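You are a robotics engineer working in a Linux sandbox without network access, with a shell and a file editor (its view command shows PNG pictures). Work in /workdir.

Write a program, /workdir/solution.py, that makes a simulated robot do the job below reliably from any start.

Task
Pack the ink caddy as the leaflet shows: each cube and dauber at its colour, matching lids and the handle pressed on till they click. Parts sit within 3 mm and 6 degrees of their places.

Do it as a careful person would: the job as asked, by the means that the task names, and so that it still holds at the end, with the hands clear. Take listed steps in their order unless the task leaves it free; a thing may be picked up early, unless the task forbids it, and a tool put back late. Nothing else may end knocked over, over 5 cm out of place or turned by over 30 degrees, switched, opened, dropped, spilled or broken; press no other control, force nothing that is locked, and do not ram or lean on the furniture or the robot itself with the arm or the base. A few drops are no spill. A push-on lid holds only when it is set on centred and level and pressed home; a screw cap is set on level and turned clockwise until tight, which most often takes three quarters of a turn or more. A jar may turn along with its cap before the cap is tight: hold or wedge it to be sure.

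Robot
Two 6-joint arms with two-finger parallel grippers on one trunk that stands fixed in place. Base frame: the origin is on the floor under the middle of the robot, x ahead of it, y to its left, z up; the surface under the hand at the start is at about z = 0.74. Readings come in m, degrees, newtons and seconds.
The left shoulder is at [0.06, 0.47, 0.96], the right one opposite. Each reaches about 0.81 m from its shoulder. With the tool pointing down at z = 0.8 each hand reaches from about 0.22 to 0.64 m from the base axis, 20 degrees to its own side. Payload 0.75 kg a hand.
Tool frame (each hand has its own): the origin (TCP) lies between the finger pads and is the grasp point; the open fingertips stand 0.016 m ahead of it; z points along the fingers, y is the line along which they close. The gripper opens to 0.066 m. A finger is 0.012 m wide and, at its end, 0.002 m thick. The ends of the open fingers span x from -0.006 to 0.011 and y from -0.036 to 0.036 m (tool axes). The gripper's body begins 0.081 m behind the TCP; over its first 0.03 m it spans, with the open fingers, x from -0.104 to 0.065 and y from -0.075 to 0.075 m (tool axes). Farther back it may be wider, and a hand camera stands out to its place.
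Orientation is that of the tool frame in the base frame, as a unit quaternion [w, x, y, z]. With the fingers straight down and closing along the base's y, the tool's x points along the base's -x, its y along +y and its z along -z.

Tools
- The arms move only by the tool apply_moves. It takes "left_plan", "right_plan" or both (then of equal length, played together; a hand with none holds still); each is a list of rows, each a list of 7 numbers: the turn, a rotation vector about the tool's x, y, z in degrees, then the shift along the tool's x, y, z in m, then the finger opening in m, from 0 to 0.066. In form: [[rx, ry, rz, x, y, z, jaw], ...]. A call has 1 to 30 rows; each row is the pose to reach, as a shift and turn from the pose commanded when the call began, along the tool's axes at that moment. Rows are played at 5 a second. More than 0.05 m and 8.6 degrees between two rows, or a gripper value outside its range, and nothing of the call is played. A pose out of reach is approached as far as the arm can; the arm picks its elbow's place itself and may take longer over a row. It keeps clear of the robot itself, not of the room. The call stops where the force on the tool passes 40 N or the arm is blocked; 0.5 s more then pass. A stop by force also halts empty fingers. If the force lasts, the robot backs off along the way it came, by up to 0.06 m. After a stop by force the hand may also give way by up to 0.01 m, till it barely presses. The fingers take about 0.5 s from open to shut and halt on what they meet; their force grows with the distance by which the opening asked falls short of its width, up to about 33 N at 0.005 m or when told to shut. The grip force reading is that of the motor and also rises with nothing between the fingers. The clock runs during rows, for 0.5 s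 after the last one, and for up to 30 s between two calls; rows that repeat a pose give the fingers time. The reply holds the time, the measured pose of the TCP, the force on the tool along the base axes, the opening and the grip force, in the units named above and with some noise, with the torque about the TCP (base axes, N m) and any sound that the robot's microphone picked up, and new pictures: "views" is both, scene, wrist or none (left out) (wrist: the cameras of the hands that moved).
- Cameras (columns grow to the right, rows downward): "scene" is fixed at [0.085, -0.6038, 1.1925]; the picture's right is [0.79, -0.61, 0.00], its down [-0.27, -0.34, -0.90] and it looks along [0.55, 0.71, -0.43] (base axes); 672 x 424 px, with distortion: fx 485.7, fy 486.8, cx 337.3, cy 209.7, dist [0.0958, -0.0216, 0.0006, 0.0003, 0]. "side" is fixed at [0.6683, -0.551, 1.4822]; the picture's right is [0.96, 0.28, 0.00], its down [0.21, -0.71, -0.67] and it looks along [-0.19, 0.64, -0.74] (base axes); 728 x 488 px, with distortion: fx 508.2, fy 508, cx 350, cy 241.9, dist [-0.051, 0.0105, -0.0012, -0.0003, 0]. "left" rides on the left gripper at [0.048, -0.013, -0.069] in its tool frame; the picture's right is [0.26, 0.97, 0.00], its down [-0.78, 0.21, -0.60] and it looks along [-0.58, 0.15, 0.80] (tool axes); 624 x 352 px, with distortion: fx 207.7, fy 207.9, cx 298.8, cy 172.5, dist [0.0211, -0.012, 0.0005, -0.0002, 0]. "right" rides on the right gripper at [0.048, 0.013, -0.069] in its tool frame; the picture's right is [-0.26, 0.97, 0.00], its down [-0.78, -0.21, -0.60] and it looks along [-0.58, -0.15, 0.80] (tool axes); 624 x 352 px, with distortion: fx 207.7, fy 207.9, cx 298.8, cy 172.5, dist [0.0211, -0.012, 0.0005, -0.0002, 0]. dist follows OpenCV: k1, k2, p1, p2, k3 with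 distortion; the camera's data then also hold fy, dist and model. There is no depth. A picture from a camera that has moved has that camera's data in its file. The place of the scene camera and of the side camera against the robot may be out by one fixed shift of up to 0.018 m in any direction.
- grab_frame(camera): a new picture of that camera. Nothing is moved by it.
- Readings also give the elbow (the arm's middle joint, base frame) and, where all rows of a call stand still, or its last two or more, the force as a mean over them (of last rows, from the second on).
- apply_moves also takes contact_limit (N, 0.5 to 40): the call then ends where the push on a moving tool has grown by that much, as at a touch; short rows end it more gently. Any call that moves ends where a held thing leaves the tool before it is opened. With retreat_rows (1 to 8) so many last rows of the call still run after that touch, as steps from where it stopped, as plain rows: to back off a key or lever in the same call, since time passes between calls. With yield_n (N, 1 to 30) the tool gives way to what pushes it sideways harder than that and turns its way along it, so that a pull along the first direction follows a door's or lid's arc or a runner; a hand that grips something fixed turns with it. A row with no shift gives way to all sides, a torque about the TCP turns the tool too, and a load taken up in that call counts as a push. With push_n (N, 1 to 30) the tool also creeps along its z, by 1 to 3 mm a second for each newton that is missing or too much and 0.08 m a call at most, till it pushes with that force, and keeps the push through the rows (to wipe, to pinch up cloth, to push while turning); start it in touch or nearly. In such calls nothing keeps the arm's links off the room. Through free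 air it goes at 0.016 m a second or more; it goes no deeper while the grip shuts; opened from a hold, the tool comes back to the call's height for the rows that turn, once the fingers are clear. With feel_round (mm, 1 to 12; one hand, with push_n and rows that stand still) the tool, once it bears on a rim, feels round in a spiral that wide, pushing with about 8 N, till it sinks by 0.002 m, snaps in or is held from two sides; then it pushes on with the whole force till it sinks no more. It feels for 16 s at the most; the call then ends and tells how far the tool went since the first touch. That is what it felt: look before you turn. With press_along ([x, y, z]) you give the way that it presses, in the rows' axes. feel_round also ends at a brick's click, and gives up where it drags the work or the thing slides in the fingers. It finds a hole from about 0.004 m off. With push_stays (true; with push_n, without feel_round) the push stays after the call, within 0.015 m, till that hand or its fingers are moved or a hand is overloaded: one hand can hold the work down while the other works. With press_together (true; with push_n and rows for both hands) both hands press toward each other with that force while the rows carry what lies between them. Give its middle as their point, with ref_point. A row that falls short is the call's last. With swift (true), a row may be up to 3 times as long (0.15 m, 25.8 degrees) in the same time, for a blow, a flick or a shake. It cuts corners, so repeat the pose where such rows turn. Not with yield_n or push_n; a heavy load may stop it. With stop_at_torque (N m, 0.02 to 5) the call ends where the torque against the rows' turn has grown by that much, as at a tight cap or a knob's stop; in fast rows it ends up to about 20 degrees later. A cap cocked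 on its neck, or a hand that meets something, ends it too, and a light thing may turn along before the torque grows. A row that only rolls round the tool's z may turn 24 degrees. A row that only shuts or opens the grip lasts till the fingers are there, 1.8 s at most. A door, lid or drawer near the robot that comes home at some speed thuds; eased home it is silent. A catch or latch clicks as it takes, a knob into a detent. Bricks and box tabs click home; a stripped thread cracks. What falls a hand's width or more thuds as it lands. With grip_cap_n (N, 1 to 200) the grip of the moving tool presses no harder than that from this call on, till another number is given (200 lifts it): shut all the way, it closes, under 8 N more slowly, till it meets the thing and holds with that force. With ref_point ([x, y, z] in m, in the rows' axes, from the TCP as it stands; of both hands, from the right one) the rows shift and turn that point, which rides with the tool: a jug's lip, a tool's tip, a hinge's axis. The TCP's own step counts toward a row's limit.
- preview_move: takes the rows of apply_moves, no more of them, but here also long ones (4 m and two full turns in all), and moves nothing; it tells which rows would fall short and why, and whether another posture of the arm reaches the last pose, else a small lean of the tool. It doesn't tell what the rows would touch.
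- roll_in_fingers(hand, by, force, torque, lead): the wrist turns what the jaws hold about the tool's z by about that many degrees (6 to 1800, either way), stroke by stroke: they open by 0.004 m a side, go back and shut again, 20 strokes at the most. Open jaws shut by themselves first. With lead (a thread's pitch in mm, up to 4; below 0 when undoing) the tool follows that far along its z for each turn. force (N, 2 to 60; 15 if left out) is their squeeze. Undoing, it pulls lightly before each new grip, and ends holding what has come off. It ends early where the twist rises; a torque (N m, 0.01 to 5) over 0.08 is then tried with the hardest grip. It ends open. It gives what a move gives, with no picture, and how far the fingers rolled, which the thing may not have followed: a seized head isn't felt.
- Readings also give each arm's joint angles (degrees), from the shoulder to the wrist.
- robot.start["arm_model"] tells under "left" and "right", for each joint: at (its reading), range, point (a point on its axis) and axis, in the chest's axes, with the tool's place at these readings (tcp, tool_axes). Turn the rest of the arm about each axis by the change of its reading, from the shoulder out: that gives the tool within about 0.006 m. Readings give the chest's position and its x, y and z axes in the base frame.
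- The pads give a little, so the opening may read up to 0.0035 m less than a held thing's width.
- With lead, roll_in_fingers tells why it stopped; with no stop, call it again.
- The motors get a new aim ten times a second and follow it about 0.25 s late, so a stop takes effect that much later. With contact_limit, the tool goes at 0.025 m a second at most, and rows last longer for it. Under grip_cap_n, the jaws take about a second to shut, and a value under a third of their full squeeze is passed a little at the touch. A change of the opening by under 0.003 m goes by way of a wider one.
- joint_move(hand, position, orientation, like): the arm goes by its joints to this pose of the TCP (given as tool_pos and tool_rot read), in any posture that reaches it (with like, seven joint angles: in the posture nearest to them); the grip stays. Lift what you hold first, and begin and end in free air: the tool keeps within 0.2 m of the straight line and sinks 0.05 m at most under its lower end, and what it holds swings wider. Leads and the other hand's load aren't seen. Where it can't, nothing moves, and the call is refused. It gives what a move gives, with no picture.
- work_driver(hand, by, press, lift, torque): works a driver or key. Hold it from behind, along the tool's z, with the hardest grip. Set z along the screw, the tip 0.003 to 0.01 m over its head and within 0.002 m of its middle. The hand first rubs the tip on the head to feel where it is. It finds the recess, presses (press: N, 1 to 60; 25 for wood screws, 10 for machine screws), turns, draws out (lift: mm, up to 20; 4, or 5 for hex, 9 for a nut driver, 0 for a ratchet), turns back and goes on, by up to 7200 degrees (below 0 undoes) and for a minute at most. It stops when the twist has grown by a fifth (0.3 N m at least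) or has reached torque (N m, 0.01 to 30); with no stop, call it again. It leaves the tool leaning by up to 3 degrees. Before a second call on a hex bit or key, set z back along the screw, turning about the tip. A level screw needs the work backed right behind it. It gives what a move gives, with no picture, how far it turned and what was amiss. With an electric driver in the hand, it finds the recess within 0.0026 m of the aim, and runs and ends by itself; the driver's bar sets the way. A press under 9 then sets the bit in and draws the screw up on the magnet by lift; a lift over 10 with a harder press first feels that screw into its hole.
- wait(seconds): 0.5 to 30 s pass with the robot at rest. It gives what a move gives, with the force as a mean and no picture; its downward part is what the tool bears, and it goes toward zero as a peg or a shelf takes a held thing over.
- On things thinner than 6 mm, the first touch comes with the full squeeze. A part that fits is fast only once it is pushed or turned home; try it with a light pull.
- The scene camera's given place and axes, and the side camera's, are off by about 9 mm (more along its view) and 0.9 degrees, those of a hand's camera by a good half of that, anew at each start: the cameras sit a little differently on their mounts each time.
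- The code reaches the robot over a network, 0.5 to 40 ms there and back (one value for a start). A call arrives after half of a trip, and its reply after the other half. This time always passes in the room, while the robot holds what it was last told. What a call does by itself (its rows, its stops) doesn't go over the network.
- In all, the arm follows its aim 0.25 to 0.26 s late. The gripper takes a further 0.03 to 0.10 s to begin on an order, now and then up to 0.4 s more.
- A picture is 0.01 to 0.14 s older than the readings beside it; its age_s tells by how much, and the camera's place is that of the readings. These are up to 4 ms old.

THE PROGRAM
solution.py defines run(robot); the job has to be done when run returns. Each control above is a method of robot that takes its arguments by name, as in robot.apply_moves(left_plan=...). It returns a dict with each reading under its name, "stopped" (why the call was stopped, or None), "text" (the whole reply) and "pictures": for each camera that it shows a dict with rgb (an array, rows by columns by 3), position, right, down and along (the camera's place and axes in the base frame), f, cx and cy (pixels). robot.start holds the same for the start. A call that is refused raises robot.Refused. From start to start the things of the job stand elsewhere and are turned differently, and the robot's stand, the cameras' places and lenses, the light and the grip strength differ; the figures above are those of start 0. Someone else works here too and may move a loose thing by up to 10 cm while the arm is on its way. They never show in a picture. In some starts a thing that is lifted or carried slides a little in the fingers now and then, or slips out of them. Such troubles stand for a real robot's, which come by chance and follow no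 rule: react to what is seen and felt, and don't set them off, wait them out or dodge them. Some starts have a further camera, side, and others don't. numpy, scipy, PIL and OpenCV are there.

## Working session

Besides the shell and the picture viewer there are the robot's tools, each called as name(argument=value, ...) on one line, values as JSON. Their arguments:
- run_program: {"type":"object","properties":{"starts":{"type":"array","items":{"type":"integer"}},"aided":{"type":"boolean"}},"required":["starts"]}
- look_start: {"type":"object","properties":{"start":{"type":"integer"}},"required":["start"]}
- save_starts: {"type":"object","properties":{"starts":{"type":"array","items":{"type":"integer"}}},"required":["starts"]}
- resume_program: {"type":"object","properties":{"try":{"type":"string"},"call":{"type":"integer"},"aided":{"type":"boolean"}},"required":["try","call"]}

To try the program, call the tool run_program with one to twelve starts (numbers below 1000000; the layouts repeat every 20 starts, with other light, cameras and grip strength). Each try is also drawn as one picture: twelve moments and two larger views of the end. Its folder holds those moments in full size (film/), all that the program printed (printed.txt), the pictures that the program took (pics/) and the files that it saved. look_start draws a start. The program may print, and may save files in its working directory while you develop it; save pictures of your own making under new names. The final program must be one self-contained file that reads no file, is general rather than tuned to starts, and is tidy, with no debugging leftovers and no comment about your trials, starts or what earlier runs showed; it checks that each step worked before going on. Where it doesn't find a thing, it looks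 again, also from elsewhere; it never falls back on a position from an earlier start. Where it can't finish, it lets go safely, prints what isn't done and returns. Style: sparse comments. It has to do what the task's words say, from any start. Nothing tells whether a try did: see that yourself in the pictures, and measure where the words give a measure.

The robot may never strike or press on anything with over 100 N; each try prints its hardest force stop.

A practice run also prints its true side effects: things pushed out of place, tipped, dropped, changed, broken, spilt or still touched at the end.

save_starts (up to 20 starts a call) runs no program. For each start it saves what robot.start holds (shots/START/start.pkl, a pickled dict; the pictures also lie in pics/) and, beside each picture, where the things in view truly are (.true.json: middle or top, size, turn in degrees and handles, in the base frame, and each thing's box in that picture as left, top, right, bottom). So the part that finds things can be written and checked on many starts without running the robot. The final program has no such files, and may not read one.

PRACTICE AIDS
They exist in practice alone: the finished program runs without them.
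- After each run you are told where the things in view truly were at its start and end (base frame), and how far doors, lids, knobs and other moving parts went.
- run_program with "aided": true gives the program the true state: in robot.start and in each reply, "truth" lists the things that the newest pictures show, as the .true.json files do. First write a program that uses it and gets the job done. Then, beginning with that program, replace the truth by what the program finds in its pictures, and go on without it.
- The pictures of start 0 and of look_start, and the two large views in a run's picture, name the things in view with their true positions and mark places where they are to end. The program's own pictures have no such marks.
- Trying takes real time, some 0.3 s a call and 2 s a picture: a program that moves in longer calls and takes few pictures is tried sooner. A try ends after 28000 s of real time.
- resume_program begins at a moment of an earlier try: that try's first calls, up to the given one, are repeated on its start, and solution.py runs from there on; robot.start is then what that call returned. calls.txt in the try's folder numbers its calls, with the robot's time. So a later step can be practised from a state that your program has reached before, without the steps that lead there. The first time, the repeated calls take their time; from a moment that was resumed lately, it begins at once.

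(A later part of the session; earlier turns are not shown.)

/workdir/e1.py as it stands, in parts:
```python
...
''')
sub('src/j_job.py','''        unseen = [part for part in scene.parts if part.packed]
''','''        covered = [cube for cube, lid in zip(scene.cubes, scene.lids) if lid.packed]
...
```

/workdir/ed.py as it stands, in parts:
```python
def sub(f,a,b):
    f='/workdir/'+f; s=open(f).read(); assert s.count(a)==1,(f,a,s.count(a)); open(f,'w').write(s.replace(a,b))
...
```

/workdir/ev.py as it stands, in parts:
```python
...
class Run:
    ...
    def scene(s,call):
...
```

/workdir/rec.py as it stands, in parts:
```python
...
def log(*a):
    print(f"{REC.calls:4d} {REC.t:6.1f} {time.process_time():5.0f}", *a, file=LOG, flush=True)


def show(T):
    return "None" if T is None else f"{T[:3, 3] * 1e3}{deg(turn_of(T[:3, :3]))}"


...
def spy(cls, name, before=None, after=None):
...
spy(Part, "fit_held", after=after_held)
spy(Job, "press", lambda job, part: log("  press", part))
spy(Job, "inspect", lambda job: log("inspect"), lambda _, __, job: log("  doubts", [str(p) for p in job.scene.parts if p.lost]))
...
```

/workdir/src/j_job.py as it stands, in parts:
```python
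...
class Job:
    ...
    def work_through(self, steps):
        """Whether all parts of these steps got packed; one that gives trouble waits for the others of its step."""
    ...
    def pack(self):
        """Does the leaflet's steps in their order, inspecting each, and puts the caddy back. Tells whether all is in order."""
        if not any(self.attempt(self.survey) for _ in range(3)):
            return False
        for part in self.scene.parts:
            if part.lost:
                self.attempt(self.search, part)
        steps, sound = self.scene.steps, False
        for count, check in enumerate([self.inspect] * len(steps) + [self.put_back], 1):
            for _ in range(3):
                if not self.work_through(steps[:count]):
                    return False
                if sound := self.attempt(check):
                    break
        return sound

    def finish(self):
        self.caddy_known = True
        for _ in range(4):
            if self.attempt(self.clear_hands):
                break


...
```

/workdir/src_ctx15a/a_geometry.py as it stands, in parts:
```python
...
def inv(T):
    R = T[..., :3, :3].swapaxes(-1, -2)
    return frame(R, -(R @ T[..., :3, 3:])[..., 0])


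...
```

```bash
cd /workdir && for s in 21 22 23 26 28 29 35 37; do echo "== $s"; awk '/NEIGHBOURS/{p=1} p' runs/039_start$s/log.txt | grep -E "NEIGH|ASIDE|  move|  F |HOME|HEARD|SETBACK|not seated|update" | cut -c1-190; done
```

```text
== 21
  80  160.7    20 NEIGHBOURS purple lid ['red lid', 'handle']
  80  160.7    20 ASIDE [ 360. -320.  740.][ 0.  0. 60.]
  80  160.7    20   move handle right pitch 22.5 open 29 from [ 627.9 -244.4  794.5] tilt 0 lean 23 to [ 360. -320.  740.] tilt 0 lean 23
  82  167.1    21     update  [ 0.1 -0.6 -0. ][-0.   0.   0.4]  []
  96  189.2    21   move handle right pitch 7.5 open 29 from [ 360.  -320.   785.5] tilt 0 lean 7 PACK lean 7
  98  191.6    22     update  [ 0.2 -0.4 -0.1][-0.  -0.   0.3]  []
 115  220.8    23    HEARD snap STOP None
 131  263.9    23      F [-0.3, 5.8, 1.3] [-0.16, -0.01, -0.06] [333.2   4.8 850.2] 0.015
 132  270.5    23      F [-18.0, 7.0, 6.9] [0.25, 0.15, 0.35] [464.9  23.2 850.3] 0.0151
 133  273.8    23      F [-21.5, 9.4, 6.3] [-0.11, 0.01, 0.09] [536.8  33.3 850. ] 0.0151
 134  275.0    23      F [0.2, -0.2, 1.6] [-0.09, -0.32, -0.05] [536.4  33.5 849.9] 0.0151
 138  280.0    23 HOME [-9.2  1.2  0. ][0. 0. 2.] clicks 1
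 139  285.6    23   SETBACK The caddy is packed.
== 22
  92  183.2    20 NEIGHBOURS purple lid ['red lid', 'handle']
  92  183.2    20 ASIDE [500.   0. 740.][ 0.  0. 60.]
  92  183.2    20   move handle right pitch 22.5 open 29 from [ 612.5 -226.2  794.5] tilt 0 lean 23 to [500.   0. 740.] tilt 0 lean 23
  94  189.3    21     update  [ 1.8 -0.1  0.1][-0.1 -0.1 -0.1]  []
 107  210.7    21   move handle right pitch 22.5 open 29 from [500.    0.  785.5] tilt 0 lean 23 PACK lean 23
 109  212.4    22     update  [-1.4  1.  -1.4][-0.1  0.2  0.4]  []
 134  250.1    25    HEARD snap STOP None
 149  291.2    26      F [1.5, 0.2, 8.5] [0.22, 0.07, -0.13] [335.1   8.3 854.7] 0.0151
 150  297.7    26      F [-20.5, 5.0, 6.5] [-0.2, 0.02, 0.14] [466.8  33.4 854.1] 0.0151
 151  300.4    26      F [-22.7, 5.5, 6.3] [-0.23, 0.06, 0.15] [517.5  43.3 854.1] 0.0151
 152  301.6    26      F [3.8, -3.6, 3.4] [-0.18, -0.12, 0.14] [517.2  43.1 854.3] 0.0151
 156  309.6    26 HOME [ 4.  -5.2  0. ][0.  0.  0.7] clicks 1
 157  314.9    26   SETBACK The caddy is packed.
== 23
  76  153.2    19 NEIGHBOURS purple lid ['red lid', 'yellow lid', 'handle']
  76  153.2    19 ASIDE [ 340. -340.  740.][ 0.  0. 30.]
  76  153.2    19   move handle right pitch 15.0 open 29 from [ 595.7 -227.5  794.5] tilt 0 lean 15 to [ 340. -340.  740.] tilt 0 lean 15
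  78  159.6    20     update  [-0.8 -1.5 -0.5][-0.1  0.1  0.1]  []
  91  181.1    20   move handle right pitch 7.5 open 29 from [ 340.  -340.   785.5] tilt 0 lean 7 PACK lean 7
  93  182.8    21     update  [-2.2 -3.2 -0.6][-0.1  0.1 -0.1]  []
 113  213.5    22    HEARD snap STOP None
 128  255.6    22      F [0.3, -0.8, 6.0] [0.1, 0.12, 0.04] [329.1  22.8 854.1] 0.0148
 129  262.1    22      F [-20.0, 8.5, 5.5] [-0.09, -0.15, -0.01] [464.4  33.2 853.4] 0.0148
 130  264.0    22      F [-20.5, 9.1, 5.8] [-0.03, -0.17, 0.04] [492.6  35.3 853.2] 0.0148
 131  265.2    22      F [8.5, -9.1, 7.4] [0.24, 0.23, 0.04] [492.3  35.9 853.3] 0.0148
 135  270.8    22 HOME [-6.1 -5.4  0. ][0.  0.  0.5] clicks 1
 136  276.2    22   SETBACK The caddy is packed.
== 26
  76  154.2    18 NEIGHBOURS yellow lid ['purple lid', 'green lid', 'handle']
  76  154.2    19 ASIDE [ 340. -380.  740.][ 0.  0. 30.]
  76  154.2    19   move handle right pitch 7.5 open 29 from [ 612.6 -280.2  794.5] tilt 0 lean 7 to [ 340. -380.  740.] tilt 0 lean 7
  79  166.7    19     update  [ 2.2 -0.5  0.1][-0.1 -0.1  0.1]  []
  93  189.4    20   move handle right pitch 7.5 open 29 from [ 340.  -380.   785.5] tilt 0 lean 7 PACK lean 7
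  95  191.0    20     update  [-0.   0.6  0.3][ 0.1  0.  -0.2]  []
 109  218.5    21    HEARD snap STOP None
 122  250.5    21      F [-0.9, 1.2, 8.7] [-0.17, 0.22, -0.09] [329.5  -6.4 854.5] 0.0153
 123  257.1    21      F [-19.7, -10.5, 4.4] [0.09, -0.04, 0.03] [464.3  -5.1 851.1] 0.0153
 124  259.2    21      F [-22.3, -13.0, 4.2] [0.07, -0.08, -0.06] [499.7  -5.2 851.1] 0.0153
 125  260.3    21      F [3.9, 4.4, 3.3] [0.16, -0.23, -0.01] [499.4  -5.3 851.2] 0.0153
 129  265.5    21 HOME [-14.5   3.4   0. ][ 0.   0.  -0.4] clicks 1
 130  271.3    21   SETBACK The caddy is packed.
== 28
  78  156.6    20 NEIGHBOURS purple lid ['handle']
  78  156.6    20 ASIDE [ 340. -320.  740.][0. 0. 0.]
  78  156.6    20   move handle right pitch 45 open 29 from [ 630.8 -207.7  794.5] tilt 0 lean 45 to [ 340. -320.  740.] tilt 0 lean 45
  81  166.0    20     update  [2.7 1.  0.2][-0.2 -0.3  0.2]  []
  95  191.9    21   move handle right pitch 7.5 open 29 from [ 340.  -320.   785.5] tilt 0 lean 7 PACK lean 7
  98  200.3    22     update  [0.5 2.7 0.1][-0.  -0.  -0.4]  []
 125  241.8    23    HEARD snap STOP None
 141  284.2    23      F [-1.3, -1.5, 7.1] [0.14, 0.08, 0.04] [334.    3.3 853.9] 0.0149
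 142  290.8    23      F [-20.1, 8.7, 6.7] [-0.08, -0.1, 0.0] [466.5  32.9 854.1] 0.0149
 143  292.3    23      F [-22.0, 10.4, 6.2] [-0.08, -0.1, 0.01] [484.8  37.3 853.9] 0.0149
 144  293.5    23      F [-9.6, 9.0, -2.5] [-0.07, -0.31, 0.0] [484.6  37.2 854. ] 0.0149
 148  298.9    24 HOME [-6.8 -3.8  0. ][ 0.   0.  -0.3] clicks 1
 149  304.6    24   SETBACK The caddy is packed.
== 29
 108  222.5    21 NEIGHBOURS yellow lid ['handle']
 108  222.5    21 ASIDE [500.   0. 740.][ 0.  0. 60.]
 108  222.5    21   move handle right pitch 22.5 open 29 from [ 597.5 -221.7  794.5] tilt 0 lean 23 to [500.   0. 740.] tilt 0 lean 23
 110  228.7    22     update  [ 1.5 -0.2  0. ][-0.1 -0.1  0.1]  []
 124  250.0    22   move handle right pitch 22.5 open 29 from [500.    0.  785.5] tilt 0 lean 23 PACK lean 23
 126  251.8    23     update  [ 0.4 -2.1 -0.8][-0.3  0.  -0.3]  []
 132  260.1    23   SETBACK handle, it has slipped out of the fingers
 133  261.0    23    HEARD None STOP stopped (right hand): the held thing left the tool; the commanded pose is now the measured one
 140  272.8    25   move handle right pitch 90 open 29 from [522.7 -20.1 753.5] tilt 92 lean -2 to [ 317.3 -419.4  747.9] tilt 90 lean 0
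 142  279.5    26     update  [ 1.6 -1.4 -1.3][0.2 0.3 0.1]  []
 156  303.2    26   move handle right pitch 60 open 29 from [ 340.  -380.   747.9] tilt 90 lean -30 to [ 340. -380.  740.] tilt 0 lean 60
 158  306.9    26     update  [ 4.3 -0.6 -5.4][ 0.4 -0.9  0.1]  ['handle moved 7']
 172  330.9    27   move handle right pitch 7.5 open 29 from [ 340.  -380.   785.5] tilt 0 lean 7 PACK lean 7
 175  338.8    27     update  [ 2.6 -2.7  0.1][-0.4 -0.1 -0.3]  []
 196  372.0    29    HEARD snap STOP None
 213  416.5    29      F [-0.1, 1.6, 8.1] [0.12, 0.17, -0.04] [333.4  14.1 853.7] 0.0153
 214  423.1    29      F [-19.3, 6.4, 4.6] [-0.16, -0.03, 0.21] [468.9  28.5 854.8] 0.0153
 215  425.4    29      F [-22.1, 7.9, 6.0] [-0.25, 0.05, 0.18] [509.6  33.3 854.9] 0.0153
 216  426.6    29      F [9.8, -8.9, 6.7] [0.15, 0.15, -0.03] [509.3  33.3 854.9] 0.0153
 220  434.0    29 HOME [-1.8  3.6  0. ][0.  0.  1.2] clicks 1
 221  439.6    30   SETBACK The caddy is packed.
== 35
  78  154.4    17 NEIGHBOURS purple lid ['red lid', 'handle']
  78  154.4    18 ASIDE [ 340. -300.  740.][ 0.  0. 30.]
  78  154.4    18   move handle right pitch 15.0 open 29 from [ 617.2 -292.5  794.5] tilt 0 lean 15 to [ 340. -300.  740.] tilt 0 lean 15
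  80  161.1    18     update  [-0.1 -3.6 -0.7][-0.2  0.1  0.3]  []
  93  182.7    19   move handle right pitch 7.5 open 29 from [ 340.  -300.   785.5] tilt 0 lean 7 PACK lean 7
  95  184.5    19     update  [-2.1  0.3 -1.6][-0.2  0.1  0. ]  []
 109  212.0    21    HEARD snap STOP None
 125  249.0    21      F [0.2, 2.5, 6.5] [-0.33, 0.02, 0.08] [332.3  13.4 854.4] 0.0149
 126  255.6    21      F [-22.4, -9.1, 7.8] [0.13, 0.38, -0.02] [468.5  11.  854.5] 0.0149
 127  257.9    21      F [-24.3, -10.5, 5.2] [0.35, 0.07, -0.09] [512.7   8.6 854.6] 0.0149
 128  259.0    21      F [-0.5, 1.9, 1.6] [0.38, -0.16, -0.06] [512.3   8.5 854.7] 0.0149
 132  266.3    21 HOME [1.6 8.3 0. ][ 0.   0.  -0.7] clicks 1
 133  272.3    21   SETBACK The caddy is packed.
== 37
 109  212.4    21 NEIGHBOURS red lid ['handle']
 109  212.4    22 ASIDE [ 260. -360.  740.][ -0.  -0. -90.]
 109  212.4    22   move handle right pitch 22.5 open 29 from [ 605.5 -210.8  794.5] tilt 0 lean 23 to [ 260. -360.  740.] tilt 0 lean 23
 111  218.4    22     update  [ 2.4 -1.7  0.5][-0.1 -0.1 -0.5]  []
 125  246.0    23   move handle right pitch 15.0 open 29 from [ 260.  -360.   785.5] tilt 0 lean 15 PACK lean 15
 127  247.7    24     update  [1.6 0.4 0. ][-0.1 -0.1 -1.4]  []
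 147  282.9    25    HEARD snap STOP None
 163  325.6    25      F [-1.3, 2.4, 7.9] [0.12, 0.16, -0.02] [330.9  41.  855.4] 0.0147
 164  332.1    25      F [-21.6, 7.3, 6.8] [-0.31, 0.13, 0.2] [470.   54.8 855. ] 0.0147
 165  334.7    25      F [-21.6, 4.7, 5.8] [-0.28, 0.07, 0.2] [518.6  62.3 854.5] 0.0147
 166  335.8    25      F [-2.9, 0.3, -1.5] [-0.32, -0.14, 0.2] [518.   62.2 855. ] 0.0147
 170  343.4    26 HOME [ 5.  -2.4  0. ][0.  0.  0.9] clicks 1
 171  348.6    26   SETBACK The caddy is packed.
```

View /workdir/runs/039_start29/film.png

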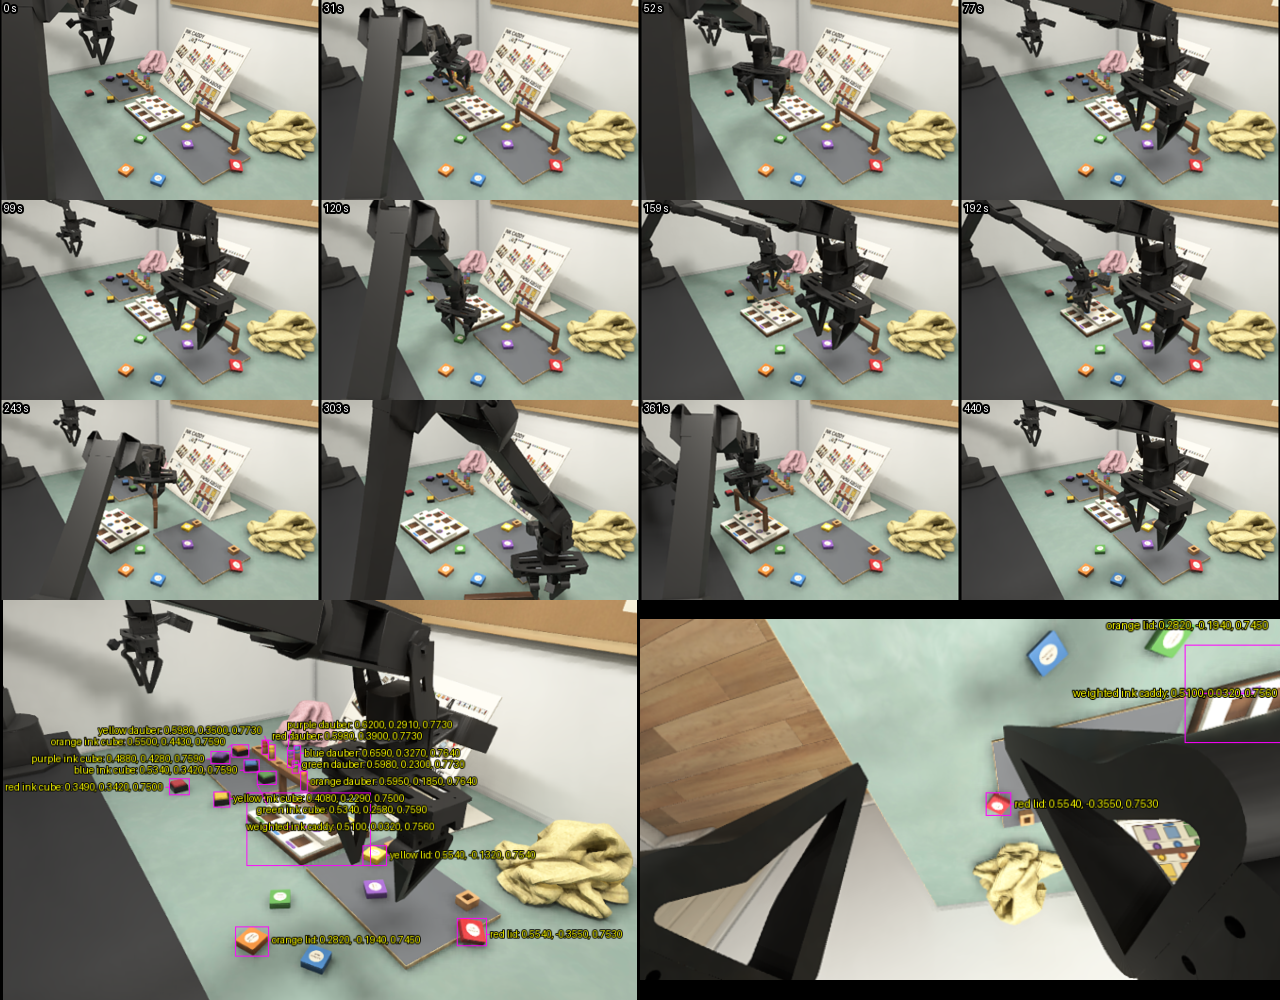

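```bash
cd /workdir && rm cfg.py && python - <<'E'
from ed import *
sub('src/j_job.py','''            for _ in range(3):
                if not self.work_through(steps[:count]):''','''            for _ in range(4):
                if not self.work_through(steps[:count]):''')
sub('rec.py','''spy(Job, "press",''','''spy(Job, "put_back", lambda job: log("put_back"), lambda _, __, job: log("  HOME", show(inv(job.scene.home) @ job.scene.caddy), job.clicks))
spy(Job, "press",''')
E
cp -r src src_ctx15b; ./mk.sh
```

```text
(no output)
```

run_program(starts=[124,125,126,127,128,129,130,131,132,133,134,135], aided=true)

```text
start 124: the program ran to its end; ended at 971 s after 518 calls; force stops 0; side effects: none; picture: runs/040_start124/film.png
truly, at the start (base frame, m): weighted ink caddy middle [0.539, 0.048, 0.756], turned 164.0 degrees; red ink cube middle [0.463, 0.306, 0.759], turned -102.0 degrees; red dauber middle [0.598, 0.39, 0.773], turned -90.0 degrees; orange ink cube middle [0.515, 0.457, 0.759], turned -66.0 degrees; orange dauber middle [0.598, 0.27, 0.773], turned -90.0 degrees; yellow ink cube middle [0.406, 0.201, 0.75], turned 38.0 degrees; yellow dauber middle [0.652, 0.378, 0.764], turned -168.0 degrees; green ink cube middle [0.521, 0.276, 0.759], turned -155.0 degrees; green dauber middle [0.646, 0.227, 0.764], turned -46.0 degrees; blue ink cube middle [0.534, 0.33, 0.759], turned -90.0 degrees; blue dauber middle [0.571, 0.486, 0.748], turned -1.0 degrees; purple ink cube middle [0.417, 0.411, 0.755], turned 39.0 degrees; purple dauber middle [0.651, 0.281, 0.764], turned 164.0 degrees; red lid middle [0.548, -0.349, 0.754], turned -94.0 degrees; orange lid middle [0.405, -0.324, 0.745], turned -96.0 degrees; yellow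 lid middle [0.572, -0.202, 0.754], turned -154.0 degrees
truly, at the end (base frame, m): weighted ink caddy middle [0.528, 0.048, 0.756], turned 165.0 degrees; red ink cube middle [0.567, -0.016, 0.764], turned 164.0 degrees; red dauber middle [0.577, 0.019, 0.784], turned -152.0 degrees; orange ink cube middle [0.514, -0.002, 0.764], turned 165.0 degrees; orange dauber middle [0.523, 0.034, 0.784], turned -167.0 degrees; yellow ink cube middle [0.459, 0.014, 0.764], turned -16.0 degrees; yellow dauber middle [0.469, 0.049, 0.784], turned 116.0 degrees; green ink cube middle [0.594, 0.082, 0.764], turned 165.0 degrees; green dauber middle [0.585, 0.049, 0.784], turned -137.0 degrees; blue ink cube middle [0.541, 0.097, 0.764], turned 165.0 degrees; blue dauber middle [0.531, 0.063, 0.784], turned 50.0 degrees; purple ink cube middle [0.486, 0.112, 0.764], turned -105.0 degrees; purple dauber middle [0.477, 0.078, 0.784], turned 73.0 degrees; red lid middle [0.567, -0.016, 0.774], turned -15.0 degrees; orange lid middle [0.514, -0.002, 0.774], turned -15.0 degrees; yellow lid middle [0.459, 0.014, 0.774], turned -106.0 degrees
red cube, the caddy is not where it was
The caddy is packed.

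start 125: the program ran to its end; ended at 974 s after 544 calls; force stops 0; side effects: none; picture: runs/040_start125/film.png
truly, at the start (base frame, m): weighted ink caddy middle [0.507, 0.002, 0.756], turned -89.0 degrees; red ink cube middle [0.473, 0.256, 0.759], turned -20.0 degrees; red dauber middle [0.598, 0.34, 0.773], turned -90.0 degrees; orange ink cube middle [0.544, 0.341, 0.759], turned -47.0 degrees; orange dauber middle [0.621, 0.136, 0.764], turned -150.0 degrees; yellow ink cube middle [0.362, 0.175, 0.75], turned 138.0 degrees; yellow dauber middle [0.598, 0.3, 0.773], turned -90.0 degrees; green ink cube middle [0.509, 0.154, 0.759], turned 70.0 degrees; green dauber middle [0.575, 0.153, 0.773], turned 57.0 degrees; blue ink cube middle [0.534, 0.28, 0.759], turned -90.0 degrees; blue dauber middle [0.564, 0.406, 0.773], turned -28.0 degrees; purple ink cube middle [0.419, 0.357, 0.755], turned -167.0 degrees; purple dauber middle [0.65, 0.227, 0.748], turned -91.0 degrees; red lid middle [0.536, -0.338, 0.754], turned -96.0 degrees; orange lid middle [0.385, -0.327, 0.745], turned 26.0 degrees; yellow lid middle [0.55, -0.148, 0.754], turned 88.0 degrees
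truly, at the end (base frame, m): weighted ink caddy middle [0.496, -0.001, 0.756], turned -89.0 degrees; red ink cube middle [0.546, 0.056, 0.764], turned 1.0 degrees; red dauber middle [0.51, 0.056, 0.784], turned -89.0 degrees; orange ink cube middle [0.548, 0.0, 0.764], turned 1.0 degrees; orange dauber middle [0.511, 0.0, 0.784], turned -178.0 degrees; yellow ink cube middle [0.548, -0.056, 0.764], turned -179.0 degrees; yellow dauber middle [0.512, -0.056, 0.784], turned -136.0 degrees; green ink cube middle [0.445, 0.055, 0.764], turned 91.0 degrees; green dauber middle [0.48, 0.056, 0.784], turned 89.0 degrees; blue ink cube middle [0.446, -0.001, 0.764], turned -89.0 degrees; blue dauber middle [0.481, 0.0, 0.784], turned -11.0 degrees; purple ink cube middle [0.446, -0.058, 0.764], turned -179.0 degrees; purple dauber middle [0.482, -0.057, 0.784], turned 140.0 degrees; red lid middle [0.546, 0.056, 0.774], turned -89.0 degrees; orange lid middle [0.548, 0.0, 0.774], turned 1.0 degrees; yellow lid middle [0.547, -0.057, 0.773], turned 91.0 degrees
red cube, the caddy is not where it was
The caddy is packed.

start 126: the program ran to its end; ended at 904 s after 502 calls; force stops 0; side effects: none; picture: runs/040_start126/film.png
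truly, at the start (base frame, m): weighted ink caddy middle [0.51, -0.006, 0.756], turned 16.0 degrees; red ink cube middle [0.47, 0.28, 0.759], turned -90.0 degrees; red dauber middle [0.654, 0.356, 0.764], turned -16.0 degrees; orange ink cube middle [0.561, 0.385, 0.759], turned -106.0 degrees; orange dauber middle [0.598, 0.22, 0.773], turned -90.0 degrees; yellow ink cube middle [0.436, 0.228, 0.759], turned 141.0 degrees; yellow dauber middle [0.598, 0.3, 0.773], turned -90.0 degrees; green ink cube middle [0.534, 0.208, 0.759], turned -90.0 degrees; green dauber middle [0.65, 0.163, 0.764], turned -1.0 degrees; blue ink cube middle [0.534, 0.28, 0.759], turned -90.0 degrees; blue dauber middle [0.659, 0.495, 0.764], turned -32.0 degrees; purple ink cube middle [0.451, 0.419, 0.756], turned -48.0 degrees; purple dauber middle [0.656, 0.306, 0.764], turned 123.0 degrees; red lid middle [0.552, -0.388, 0.754], turned -140.0 degrees; orange lid middle [0.47, -0.366, 0.754], turned 87.0 degrees; yellow lid middle [0.551, -0.206, 0.754], turned -92.0 degrees
truly, at the end (base frame, m): weighted ink caddy middle [0.499, -0.001, 0.756], turned 15.0 degrees; red ink cube middle [0.431, 0.032, 0.764], turned -165.0 degrees; red dauber middle [0.441, -0.002, 0.784], turned -75.0 degrees; orange ink cube middle [0.485, 0.048, 0.764], turned -165.0 degrees; orange dauber middle [0.496, 0.014, 0.784], turned -134.0 degrees; yellow ink cube middle [0.539, 0.062, 0.764], turned 105.0 degrees; yellow dauber middle [0.549, 0.028, 0.784], turned -150.0 degrees; green ink cube middle [0.458, -0.065, 0.764], turned -165.0 degrees; green dauber middle [0.449, -0.031, 0.784], turned -46.0 degrees; blue ink cube middle [0.513, -0.05, 0.764], turned -165.0 degrees; blue dauber middle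 [0.503, -0.015, 0.784], turned -106.0 degrees; purple ink cube middle [0.566, -0.036, 0.764], turned -165.0 degrees; purple dauber middle [0.557, 0.0, 0.784], turned 63.0 degrees; red lid middle [0.431, 0.032, 0.774], turned -75.0 degrees; orange lid middle [0.485, 0.048, 0.774], turned -165.0 degrees; yellow lid middle [0.539, 0.062, 0.774], turned 15.0 degrees
The caddy is packed.

start 127: the program ran to its end; ended at 1176 s after 641 calls; force stops 0; side effects: none; picture: runs/040_start127/film.png
truly, at the start (base frame, m): weighted ink caddy middle [0.531, 0.058, 0.756], turned 85.0 degrees; red ink cube middle [0.405, 0.346, 0.75], turned 150.0 degrees; red dauber middle [0.65, 0.374, 0.748], turned -90.0 degrees; orange ink cube middle [0.533, 0.45, 0.759], turned 82.0 degrees; orange dauber middle [0.563, 0.267, 0.773], turned 122.0 degrees; yellow ink cube middle [0.402, 0.253, 0.75], turned 115.0 degrees; yellow dauber middle [0.647, 0.3, 0.764], turned 159.0 degrees; green ink cube middle [0.506, 0.211, 0.759], turned 1.0 degrees; green dauber middle [0.655, 0.234, 0.748], turned 96.0 degrees; blue ink cube middle [0.534, 0.33, 0.759], turned -90.0 degrees; blue dauber middle [0.599, 0.483, 0.764], turned -125.0 degrees; purple ink cube middle [0.472, 0.432, 0.759], turned -62.0 degrees; purple dauber middle [0.598, 0.31, 0.773], turned -90.0 degrees; red lid middle [0.491, -0.389, 0.745], turned 145.0 degrees; orange lid middle [0.424, -0.314, 0.751], turned 147.0 degrees; yellow lid middle [0.543, -0.144, 0.754], turned -92.0 degrees
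truly, at the end (base frame, m): weighted ink caddy middle [0.517, 0.051, 0.756], turned 85.0 degrees; red ink cube middle [0.462, -0.001, 0.764], turned 175.0 degrees; red dauber middle [0.497, -0.004, 0.784], turned 24.0 degrees; orange ink cube middle [0.466, 0.055, 0.764], turned 85.0 degrees; orange dauber middle [0.502, 0.053, 0.784], turned 101.0 degrees; yellow ink cube middle [0.471, 0.111, 0.764], turned 175.0 degrees; yellow dauber middle [0.507, 0.109, 0.784], turned 138.0 degrees; green ink cube middle [0.563, -0.009, 0.764], turned -5.0 degrees; green dauber middle [0.527, -0.005, 0.784], turned -120.0 degrees; blue ink cube middle [0.569, 0.047, 0.764], turned -95.0 degrees; blue dauber middle [0.532, 0.051, 0.784], turned -130.0 degrees; purple ink cube middle [0.572, 0.103, 0.764], turned -95.0 degrees; purple dauber middle [0.536, 0.107, 0.784], turned -80.0 degrees; red lid middle [0.462, -0.001, 0.774], turned 175.0 degrees; orange lid middle [0.466, 0.055, 0.774], turned 175.0 degrees; yellow lid middle [0.471, 0.111, 0.774], turned -95.0 degrees
The caddy is packed.

start 128: the program ran to its end; ended at 1146 s after 585 calls; force stops 0; side effects: none; picture: runs/040_start128/film.png
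truly, at the start (base frame, m): weighted ink caddy middle [0.486, 0.037, 0.756], turned 5.0 degrees; red ink cube middle [0.417, 0.304, 0.756], turned 76.0 degrees; red dauber middle [0.717, 0.387, 0.764], turned 136.0 degrees; orange ink cube middle [0.523, 0.391, 0.759], turned -89.0 degrees; orange dauber middle [0.59, 0.261, 0.773], turned -89.0 degrees; yellow ink cube middle [0.415, 0.227, 0.755], turned -4.0 degrees; yellow dauber middle [0.654, 0.353, 0.764], turned -54.0 degrees; green ink cube middle [0.484, 0.177, 0.756], turned -144.0 degrees; green dauber middle [0.644, 0.21, 0.748], turned -89.0 degrees; blue ink cube middle [0.536, 0.294, 0.759], turned 62.0 degrees; blue dauber middle [0.703, 0.315, 0.764], turned -3.0 degrees; purple ink cube middle [0.439, 0.362, 0.759], turned 113.0 degrees; purple dauber middle [0.59, 0.301, 0.773], turned -89.0 degrees; red lid middle [0.586, -0.311, 0.754], turned 8.0 degrees; orange lid middle [0.508, -0.327, 0.754], turned 47.0 degrees; yellow lid middle [0.518, -0.13, 0.754], turned 3.0 degrees
truly, at the end (base frame, m): weighted ink caddy middle [0.477, 0.032, 0.756], turned 5.0 degrees; red ink cube middle [0.416, 0.077, 0.764], turned 5.0 degrees; red dauber middle [0.42, 0.042, 0.784], turned 52.0 degrees; orange ink cube middle [0.473, 0.082, 0.764], turned -175.0 degrees; orange dauber middle [0.475, 0.047, 0.784], turned -112.0 degrees; yellow ink cube middle [0.528, 0.087, 0.764], turned -85.0 degrees; yellow dauber middle [0.531, 0.051, 0.784], turned -123.0 degrees; green ink cube middle [0.425, -0.024, 0.764], turned -175.0 degrees; green dauber middle [0.423, 0.012, 0.784], turned -24.0 degrees; blue ink cube middle [0.482, -0.018, 0.764], turned 5.0 degrees; blue dauber middle [0.478, 0.017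, 0.784], turned -71.0 degrees; purple ink cube middle [0.537, -0.015, 0.764], turned 5.0 degrees; purple dauber middle [0.534, 0.022, 0.784], turned -160.0 degrees; red lid middle [0.416, 0.077, 0.774], turned 95.0 degrees; orange lid middle [0.473, 0.082, 0.774], turned 95.0 degrees; yellow lid middle [0.528, 0.087, 0.774], turned 95.0 degrees
The caddy is packed.

start 129: the program ran to its end; ended at 986 s after 535 calls; force stops 0; side effects: none; picture: runs/040_start129/film.png
truly, at the start (base frame, m): weighted ink caddy middle [0.513, 0.035, 0.756], turned -88.0 degrees; red ink cube middle [0.349, 0.342, 0.75], turned 2.0 degrees; red dauber middle [0.598, 0.39, 0.773], turned -90.0 degrees; orange ink cube middle [0.55, 0.443, 0.759], turned 2.0 degrees; orange dauber middle [0.595, 0.185, 0.764], turned 75.0 degrees; yellow ink cube middle [0.408, 0.229, 0.75], turned -19.0 degrees; yellow dauber middle [0.598, 0.35, 0.773], turned -90.0 degrees; green ink cube middle [0.534, 0.258, 0.759], turned -90.0 degrees; green dauber middle [0.598, 0.23, 0.773], turned -90.0 degrees; blue ink cube middle [0.534, 0.342, 0.759], turned -21.0 degrees; blue dauber middle [0.659, 0.327, 0.764], turned -82.0 degrees; purple ink cube middle [0.488, 0.428, 0.759], turned 40.0 degrees; purple dauber middle [0.62, 0.291, 0.773], turned 80.0 degrees; red lid middle [0.554, -0.355, 0.753], turned 148.0 degrees; orange lid middle [0.282, -0.194, 0.745], turned -157.0 degrees; yellow lid middle [0.554, -0.132, 0.754], turned 109.0 degrees
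truly, at the end (base frame, m): weighted ink caddy middle [0.508, 0.031, 0.756], turned -87.0 degrees; red ink cube middle [0.555, 0.09, 0.764], turned 3.0 degrees; red dauber middle [0.519, 0.088, 0.784], turned -115.0 degrees; orange ink cube middle [0.558, 0.033, 0.764], turned 3.0 degrees; orange dauber middle [0.523, 0.032, 0.784], turned 17.0 degrees; yellow ink cube middle [0.561, -0.023, 0.764], turned 3.0 degrees; yellow dauber middle [0.525, -0.024, 0.784], turned -132.0 degrees; green ink cube middle [0.453, 0.083, 0.764], turned -87.0 degrees; green dauber middle [0.489, 0.087, 0.784], turned -72.0 degrees; blue ink cube middle [0.458, 0.028, 0.764], turned 3.0 degrees; blue dauber middle [0.492, 0.03, 0.784], turned -78.0 degrees; purple ink cube middle [0.46, -0.028, 0.764], turned 3.0 degrees; purple dauber middle [0.495, -0.025, 0.784], turned 99.0 degrees; red lid middle [0.555, 0.09, 0.774], turned -86.0 degrees; orange lid middle [0.558, 0.033, 0.774], turned 93.0 degrees; yellow lid middle [0.561, -0.023, 0.774], turned 93.0 degrees
The caddy is packed.

start 130: the program ran to its end; ended at 974 s after 531 calls; force stops 0; side effects: none; picture: runs/040_start130/film.png
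truly, at the start (base frame, m): weighted ink caddy middle [0.485, 0.001, 0.756], turned 114.0 degrees; red ink cube middle [0.436, 0.289, 0.759], turned -15.0 degrees; red dauber middle [0.563, 0.399, 0.773], turned -155.0 degrees; orange ink cube middle [0.509, 0.376, 0.759], turned -141.0 degrees; orange dauber middle [0.654, 0.186, 0.764], turned 7.0 degrees; yellow ink cube middle [0.401, 0.2, 0.75], turned -17.0 degrees; yellow dauber middle [0.598, 0.3, 0.773], turned -90.0 degrees; green ink cube middle [0.516, 0.167, 0.759], turned 2.0 degrees; green dauber middle [0.598, 0.18, 0.773], turned -90.0 degrees; blue ink cube middle [0.545, 0.259, 0.759], turned -27.0 degrees; blue dauber middle [0.651, 0.397, 0.764], turned 130.0 degrees; purple ink cube middle [0.428, 0.417, 0.756], turned -158.0 degrees; purple dauber middle [0.651, 0.252, 0.748], turned 91.0 degrees; red lid middle [0.498, -0.462, 0.745], turned 69.0 degrees; orange lid middle [0.42, -0.374, 0.751], turned -45.0 degrees; yellow lid middle [0.534, -0.198, 0.754], turned -90.0 degrees
truly, at the end (base frame, m): weighted ink caddy middle [0.477, -0.004, 0.756], turned 114.0 degrees; red ink cube middle [0.453, -0.077, 0.764], turned 24.0 degrees; red dauber middle [0.486, -0.062, 0.784], turned 155.0 degrees; orange ink cube middle [0.431, -0.024, 0.764], turned -156.0 degrees; orange dauber middle [0.463, -0.011, 0.784], turned -57.0 degrees; yellow ink cube middle [0.407, 0.025, 0.764], turned -156.0 degrees; yellow dauber middle [0.44, 0.041, 0.784], turned -158.0 degrees; green ink cube middle [0.546, -0.035, 0.764], turned -66.0 degrees; green dauber middle [0.514, -0.049, 0.784], turned -171.0 degrees; blue ink cube middle [0.524, 0.016, 0.764], turned 24.0 degrees; blue dauber middle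 [0.49, 0.002, 0.784], turned 154.0 degrees; purple ink cube middle [0.5, 0.067, 0.764], turned -66.0 degrees; purple dauber middle [0.467, 0.053, 0.784], turned 89.0 degrees; red lid middle [0.453, -0.077, 0.774], turned 114.0 degrees; orange lid middle [0.431, -0.024, 0.774], turned -66.0 degrees; yellow lid middle [0.407, 0.025, 0.774], turned -66.0 degrees
The caddy is packed.

start 131: the program ran to its end; ended at 1074 s after 588 calls; force stops 0; side effects: none; picture: runs/040_start131/film.png
truly, at the start (base frame, m): weighted ink caddy middle [0.486, 0.059, 0.756], turned 16.0 degrees; red ink cube middle [0.47, 0.33, 0.759], turned -90.0 degrees; red dauber middle [0.653, 0.439, 0.748], turned 91.0 degrees; orange ink cube middle [0.545, 0.392, 0.759], turned 34.0 degrees; orange dauber middle [0.651, 0.292, 0.748], turned -89.0 degrees; yellow ink cube middle [0.413, 0.243, 0.75], turned -166.0 degrees; yellow dauber middle [0.708, 0.338, 0.764], turned -116.0 degrees; green ink cube middle [0.497, 0.208, 0.759], turned 103.0 degrees; green dauber middle [0.644, 0.194, 0.764], turned 135.0 degrees; blue ink cube middle [0.553, 0.313, 0.759], turned -163.0 degrees; blue dauber middle [0.644, 0.377, 0.764], turned 164.0 degrees; purple ink cube middle [0.427, 0.391, 0.756], turned -103.0 degrees; purple dauber middle [0.598, 0.31, 0.773], turned -90.0 degrees; red lid middle [0.529, -0.273, 0.754], turned -65.0 degrees; orange lid middle [0.388, -0.235, 0.745], turned 82.0 degrees; yellow lid middle [0.531, -0.083, 0.752], turned 77.0 degrees
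truly, at the end (base frame, m): weighted ink caddy middle [0.476, 0.054, 0.756], turned 18.0 degrees; red ink cube middle [0.407, 0.086, 0.764], turned -163.0 degrees; red dauber middle [0.418, 0.051, 0.784], turned 20.0 degrees; orange ink cube middle [0.46, 0.102, 0.764], turned -72.0 degrees; orange dauber middle [0.471, 0.068, 0.784], turned 44.0 degrees; yellow ink cube middle [0.514, 0.119, 0.764], turned 108.0 degrees; yellow dauber middle [0.525, 0.085, 0.784], turned 172.0 degrees; green ink cube middle [0.438, -0.012, 0.764], turned 17.0 degrees; green dauber middle [0.428, 0.023, 0.784], turned 93.0 degrees; blue ink cube middle [0.491, 0.006, 0.764], turned 107.0 degrees; blue dauber middle [0.481, 0.04, 0.784], turned 105.0 degrees; purple ink cube middle [0.545, 0.023, 0.764], turned -73.0 degrees; purple dauber middle [0.534, 0.056, 0.784], turned -148.0 degrees; red lid middle [0.407, 0.086, 0.774], turned 17.0 degrees; orange lid middle [0.46, 0.102, 0.774], turned -163.0 degrees; yellow lid middle [0.514, 0.119, 0.774], turned 108.0 degrees
yellow lid, it is not as it seemed
The caddy is packed.

start 132: the program ran to its end; ended at 975 s after 535 calls; force stops 0; side effects: none; picture: runs/040_start132/film.png
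truly, at the start (base frame, m): weighted ink caddy middle [0.507, 0.059, 0.756], turned -106.0 degrees; red ink cube middle [0.416, 0.411, 0.754], turned 11.0 degrees; red dauber middle [0.63, 0.534, 0.764], turned -67.0 degrees; orange ink cube middle [0.534, 0.402, 0.759], turned -90.0 degrees; orange dauber middle [0.635, 0.285, 0.764], turned 164.0 degrees; yellow ink cube middle [0.326, 0.207, 0.75], turned 28.0 degrees; yellow dauber middle [0.598, 0.35, 0.773], turned -90.0 degrees; green ink cube middle [0.534, 0.258, 0.759], turned -90.0 degrees; green dauber middle [0.598, 0.23, 0.773], turned -90.0 degrees; blue ink cube middle [0.551, 0.321, 0.759], turned 90.0 degrees; blue dauber middle [0.697, 0.375, 0.764], turned 55.0 degrees; purple ink cube middle [0.396, 0.512, 0.75], turned -87.0 degrees; purple dauber middle [0.644, 0.38, 0.764], turned -34.0 degrees; red lid middle [0.498, -0.359, 0.751], turned -180.0 degrees; orange lid middle [0.304, -0.331, 0.745], turned 128.0 degrees; yellow lid middle [0.515, -0.154, 0.754], turned -88.0 degrees
truly, at the end (base frame, m): weighted ink caddy middle [0.502, 0.053, 0.756], turned -106.0 degrees; red ink cube middle [0.566, 0.094, 0.764], turned -16.0 degrees; red dauber middle [0.531, 0.103, 0.784], turned -128.0 degrees; orange ink cube middle [0.551, 0.038, 0.764], turned -106.0 degrees; orange dauber middle [0.516, 0.049, 0.784], turned 133.0 degrees; yellow ink cube middle [0.535, -0.015, 0.764], turned 74.0 degrees; yellow dauber middle [0.501, -0.005, 0.784], turned -121.0 degrees; green ink cube middle [0.468, 0.12, 0.764], turned -105.0 degrees; green dauber middle [0.503, 0.111, 0.784], turned -76.0 degrees; blue ink cube middle [0.453, 0.066, 0.764], turned 74.0 degrees; blue dauber middle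 [0.487, 0.058, 0.784], turned 54.0 degrees; purple ink cube middle [0.437, 0.012, 0.764], turned -106.0 degrees; purple dauber middle [0.472, 0.003, 0.784], turned -49.0 degrees; red lid middle [0.566, 0.094, 0.774], turned -16.0 degrees; orange lid middle [0.551, 0.038, 0.774], turned 164.0 degrees; yellow lid middle [0.535, -0.015, 0.774], turned -106.0 degrees
The caddy is packed.

start 133: the program ran to its end; ended at 991 s after 556 calls; force stops 0; side effects: none; picture: runs/040_start133/film.png
truly, at the start (base frame, m): weighted ink caddy middle [0.494, 0.052, 0.756], turned -93.0 degrees; red ink cube middle [0.451, 0.292, 0.759], turned 178.0 degrees; red dauber middle [0.701, 0.384, 0.764], turned 68.0 degrees; orange ink cube middle [0.534, 0.402, 0.759], turned -90.0 degrees; orange dauber middle [0.659, 0.119, 0.764], turned -139.0 degrees; yellow ink cube middle [0.41, 0.198, 0.75], turned -100.0 degrees; yellow dauber middle [0.722, 0.341, 0.764], turned 115.0 degrees; green ink cube middle [0.548, 0.19, 0.756], turned -167.0 degrees; green dauber middle [0.661, 0.273, 0.748], turned 88.0 degrees; blue ink cube middle [0.534, 0.33, 0.759], turned -90.0 degrees; blue dauber middle [0.659, 0.477, 0.764], turned -70.0 degrees; purple ink cube middle [0.426, 0.381, 0.756], turned -166.0 degrees; purple dauber middle [0.598, 0.31, 0.773], turned -90.0 degrees; red lid middle [0.523, -0.364, 0.751], turned -150.0 degrees; orange lid middle [0.328, -0.302, 0.745], turned -53.0 degrees; yellow lid middle [0.544, -0.105, 0.754], turned -30.0 degrees
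truly, at the end (base frame, m): weighted ink caddy middle [0.487, 0.046, 0.756], turned -92.0 degrees; red ink cube middle [0.54, 0.1, 0.764], turned 178.0 degrees; red dauber middle [0.504, 0.102, 0.784], turned 51.0 degrees; orange ink cube middle [0.538, 0.043, 0.764], turned -92.0 degrees; orange dauber middle [0.502, 0.045, 0.784], turned -131.0 degrees; yellow ink cube middle [0.537, -0.012, 0.764], turned -92.0 degrees; yellow dauber middle [0.5, -0.01, 0.784], turned 113.0 degrees; green ink cube middle [0.439, 0.103, 0.764], turned -92.0 degrees; green dauber middle [0.474, 0.103, 0.784], turned -75.0 degrees; blue ink cube middle [0.436, 0.048, 0.764], turned -92.0 degrees; blue dauber middle [0.472, 0.047, 0.784], turned -73.0 degrees; purple ink cube middle [0.434, -0.009, 0.764], turned 178.0 degrees; purple dauber middle [0.47, -0.009, 0.784], turned -93.0 degrees; red lid middle [0.54, 0.1, 0.774], turned -92.0 degrees; orange lid middle [0.538, 0.043, 0.774], turned -92.0 degrees; yellow lid middle [0.537, -0.012, 0.774], turned -2.0 degrees
blue cube, things are not as they were last seen
The caddy is packed.

start 134: the program ran to its end; ended at 936 s after 521 calls; force stops 0; side effects: none; picture: runs/040_start134/film.png
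truly, at the start (base frame, m): weighted ink caddy middle [0.505, 0.051, 0.756], turned -81.0 degrees; red ink cube middle [0.4, 0.278, 0.75], turned -37.0 degrees; red dauber middle [0.654, 0.448, 0.764], turned 153.0 degrees; orange ink cube middle [0.531, 0.444, 0.759], turned 178.0 degrees; orange dauber middle [0.617, 0.189, 0.764], turned -123.0 degrees; yellow ink cube middle [0.466, 0.244, 0.759], turned 126.0 degrees; yellow dauber middle [0.598, 0.35, 0.773], turned -90.0 degrees; green ink cube middle [0.534, 0.258, 0.759], turned -90.0 degrees; green dauber middle [0.55, 0.202, 0.773], turned 147.0 degrees; blue ink cube middle [0.534, 0.33, 0.759], turned -90.0 degrees; blue dauber middle [0.593, 0.485, 0.748], turned 1.0 degrees; purple ink cube middle [0.422, 0.419, 0.756], turned -44.0 degrees; purple dauber middle [0.657, 0.311, 0.764], turned -138.0 degrees; red lid middle [0.482, -0.328, 0.754], turned -9.0 degrees; orange lid middle [0.442, -0.275, 0.754], turned 97.0 degrees; yellow lid middle [0.508, -0.101, 0.754], turned -173.0 degrees
truly, at the end (base frame, m): weighted ink caddy middle [0.498, 0.046, 0.756], turned -81.0 degrees; red ink cube middle [0.539, 0.108, 0.764], turned 9.0 degrees; red dauber middle [0.503, 0.104, 0.784], turned 102.0 degrees; orange ink cube middle [0.548, 0.054, 0.764], turned -171.0 degrees; orange dauber middle [0.512, 0.048, 0.784], turned -145.0 degrees; yellow ink cube middle [0.558, -0.001, 0.764], turned -171.0 degrees; yellow dauber middle [0.522, -0.008, 0.784], turned -127.0 degrees; green ink cube middle [0.439, 0.093, 0.764], turned -81.0 degrees; green dauber middle [0.475, 0.098, 0.784], turned 170.0 degrees; blue ink cube middle [0.448, 0.037, 0.764], turned -81.0 degrees; blue dauber middle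 [0.482, 0.044, 0.784], turned -149.0 degrees; purple ink cube middle [0.456, -0.018, 0.764], turned 9.0 degrees; purple dauber middle [0.491, -0.012, 0.784], turned -127.0 degrees; red lid middle [0.539, 0.108, 0.774], turned -81.0 degrees; orange lid middle [0.548, 0.054, 0.774], turned 99.0 degrees; yellow lid middle [0.558, -0.001, 0.774], turned -171.0 degrees
The caddy is packed.

start 135: the program ran to its end; ended at 919 s after 501 calls; force stops 0; side effects: none; picture: runs/040_start135/film.png
truly, at the start (base frame, m): weighted ink caddy middle [0.518, 0.014, 0.756], turned -95.0 degrees; red ink cube middle [0.449, 0.278, 0.759], turned -77.0 degrees; red dauber middle [0.502, 0.479, 0.764], turned -48.0 degrees; orange ink cube middle [0.406, 0.444, 0.75], turned 153.0 degrees; orange dauber middle [0.598, 0.22, 0.773], turned -90.0 degrees; yellow ink cube middle [0.47, 0.208, 0.759], turned -90.0 degrees; yellow dauber middle [0.657, 0.372, 0.764], turned 134.0 degrees; green ink cube middle [0.534, 0.208, 0.759], turned -90.0 degrees; green dauber middle [0.65, 0.241, 0.764], turned 176.0 degrees; blue ink cube middle [0.506, 0.295, 0.759], turned -111.0 degrees; blue dauber middle [0.721, 0.308, 0.764], turned -36.0 degrees; purple ink cube middle [0.455, 0.356, 0.759], turned -94.0 degrees; purple dauber middle [0.56, 0.257, 0.773], turned -153.0 degrees; red lid middle [0.584, -0.352, 0.754], turned 2.0 degrees; orange lid middle [0.473, -0.347, 0.754], turned 84.0 degrees; yellow lid middle [0.513, -0.182, 0.754], turned 132.0 degrees
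truly, at the end (base frame, m): weighted ink caddy middle [0.506, 0.016, 0.756], turned -95.0 degrees; red ink cube middle [0.562, 0.067, 0.764], turned -95.0 degrees; red dauber middle [0.525, 0.07, 0.784], turned -84.0 degrees; orange ink cube middle [0.556, 0.01, 0.764], turned 175.0 degrees; orange dauber middle [0.521, 0.014, 0.784], turned -126.0 degrees; yellow ink cube middle [0.551, -0.045, 0.764], turned -95.0 degrees; yellow dauber middle [0.516, -0.042, 0.784], turned 85.0 degrees; green ink cube middle [0.459, 0.076, 0.764], turned -5.0 degrees; green dauber middle [0.496, 0.073, 0.784], turned -175.0 degrees; blue ink cube middle [0.455, 0.02, 0.764], turned -95.0 degrees; blue dauber middle [0.49, 0.018, 0.784], turned -27.0 degrees; purple ink cube middle [0.449, -0.036, 0.764], turned -95.0 degrees; purple dauber middle [0.485, -0.039, 0.784], turned -143.0 degrees; red lid middle [0.562, 0.067, 0.774], turned 85.0 degrees; orange lid middle [0.556, 0.01, 0.774], turned 84.0 degrees; yellow lid middle [0.551, -0.045, 0.774], turned 85.0 degrees
The caddy is packed.
```

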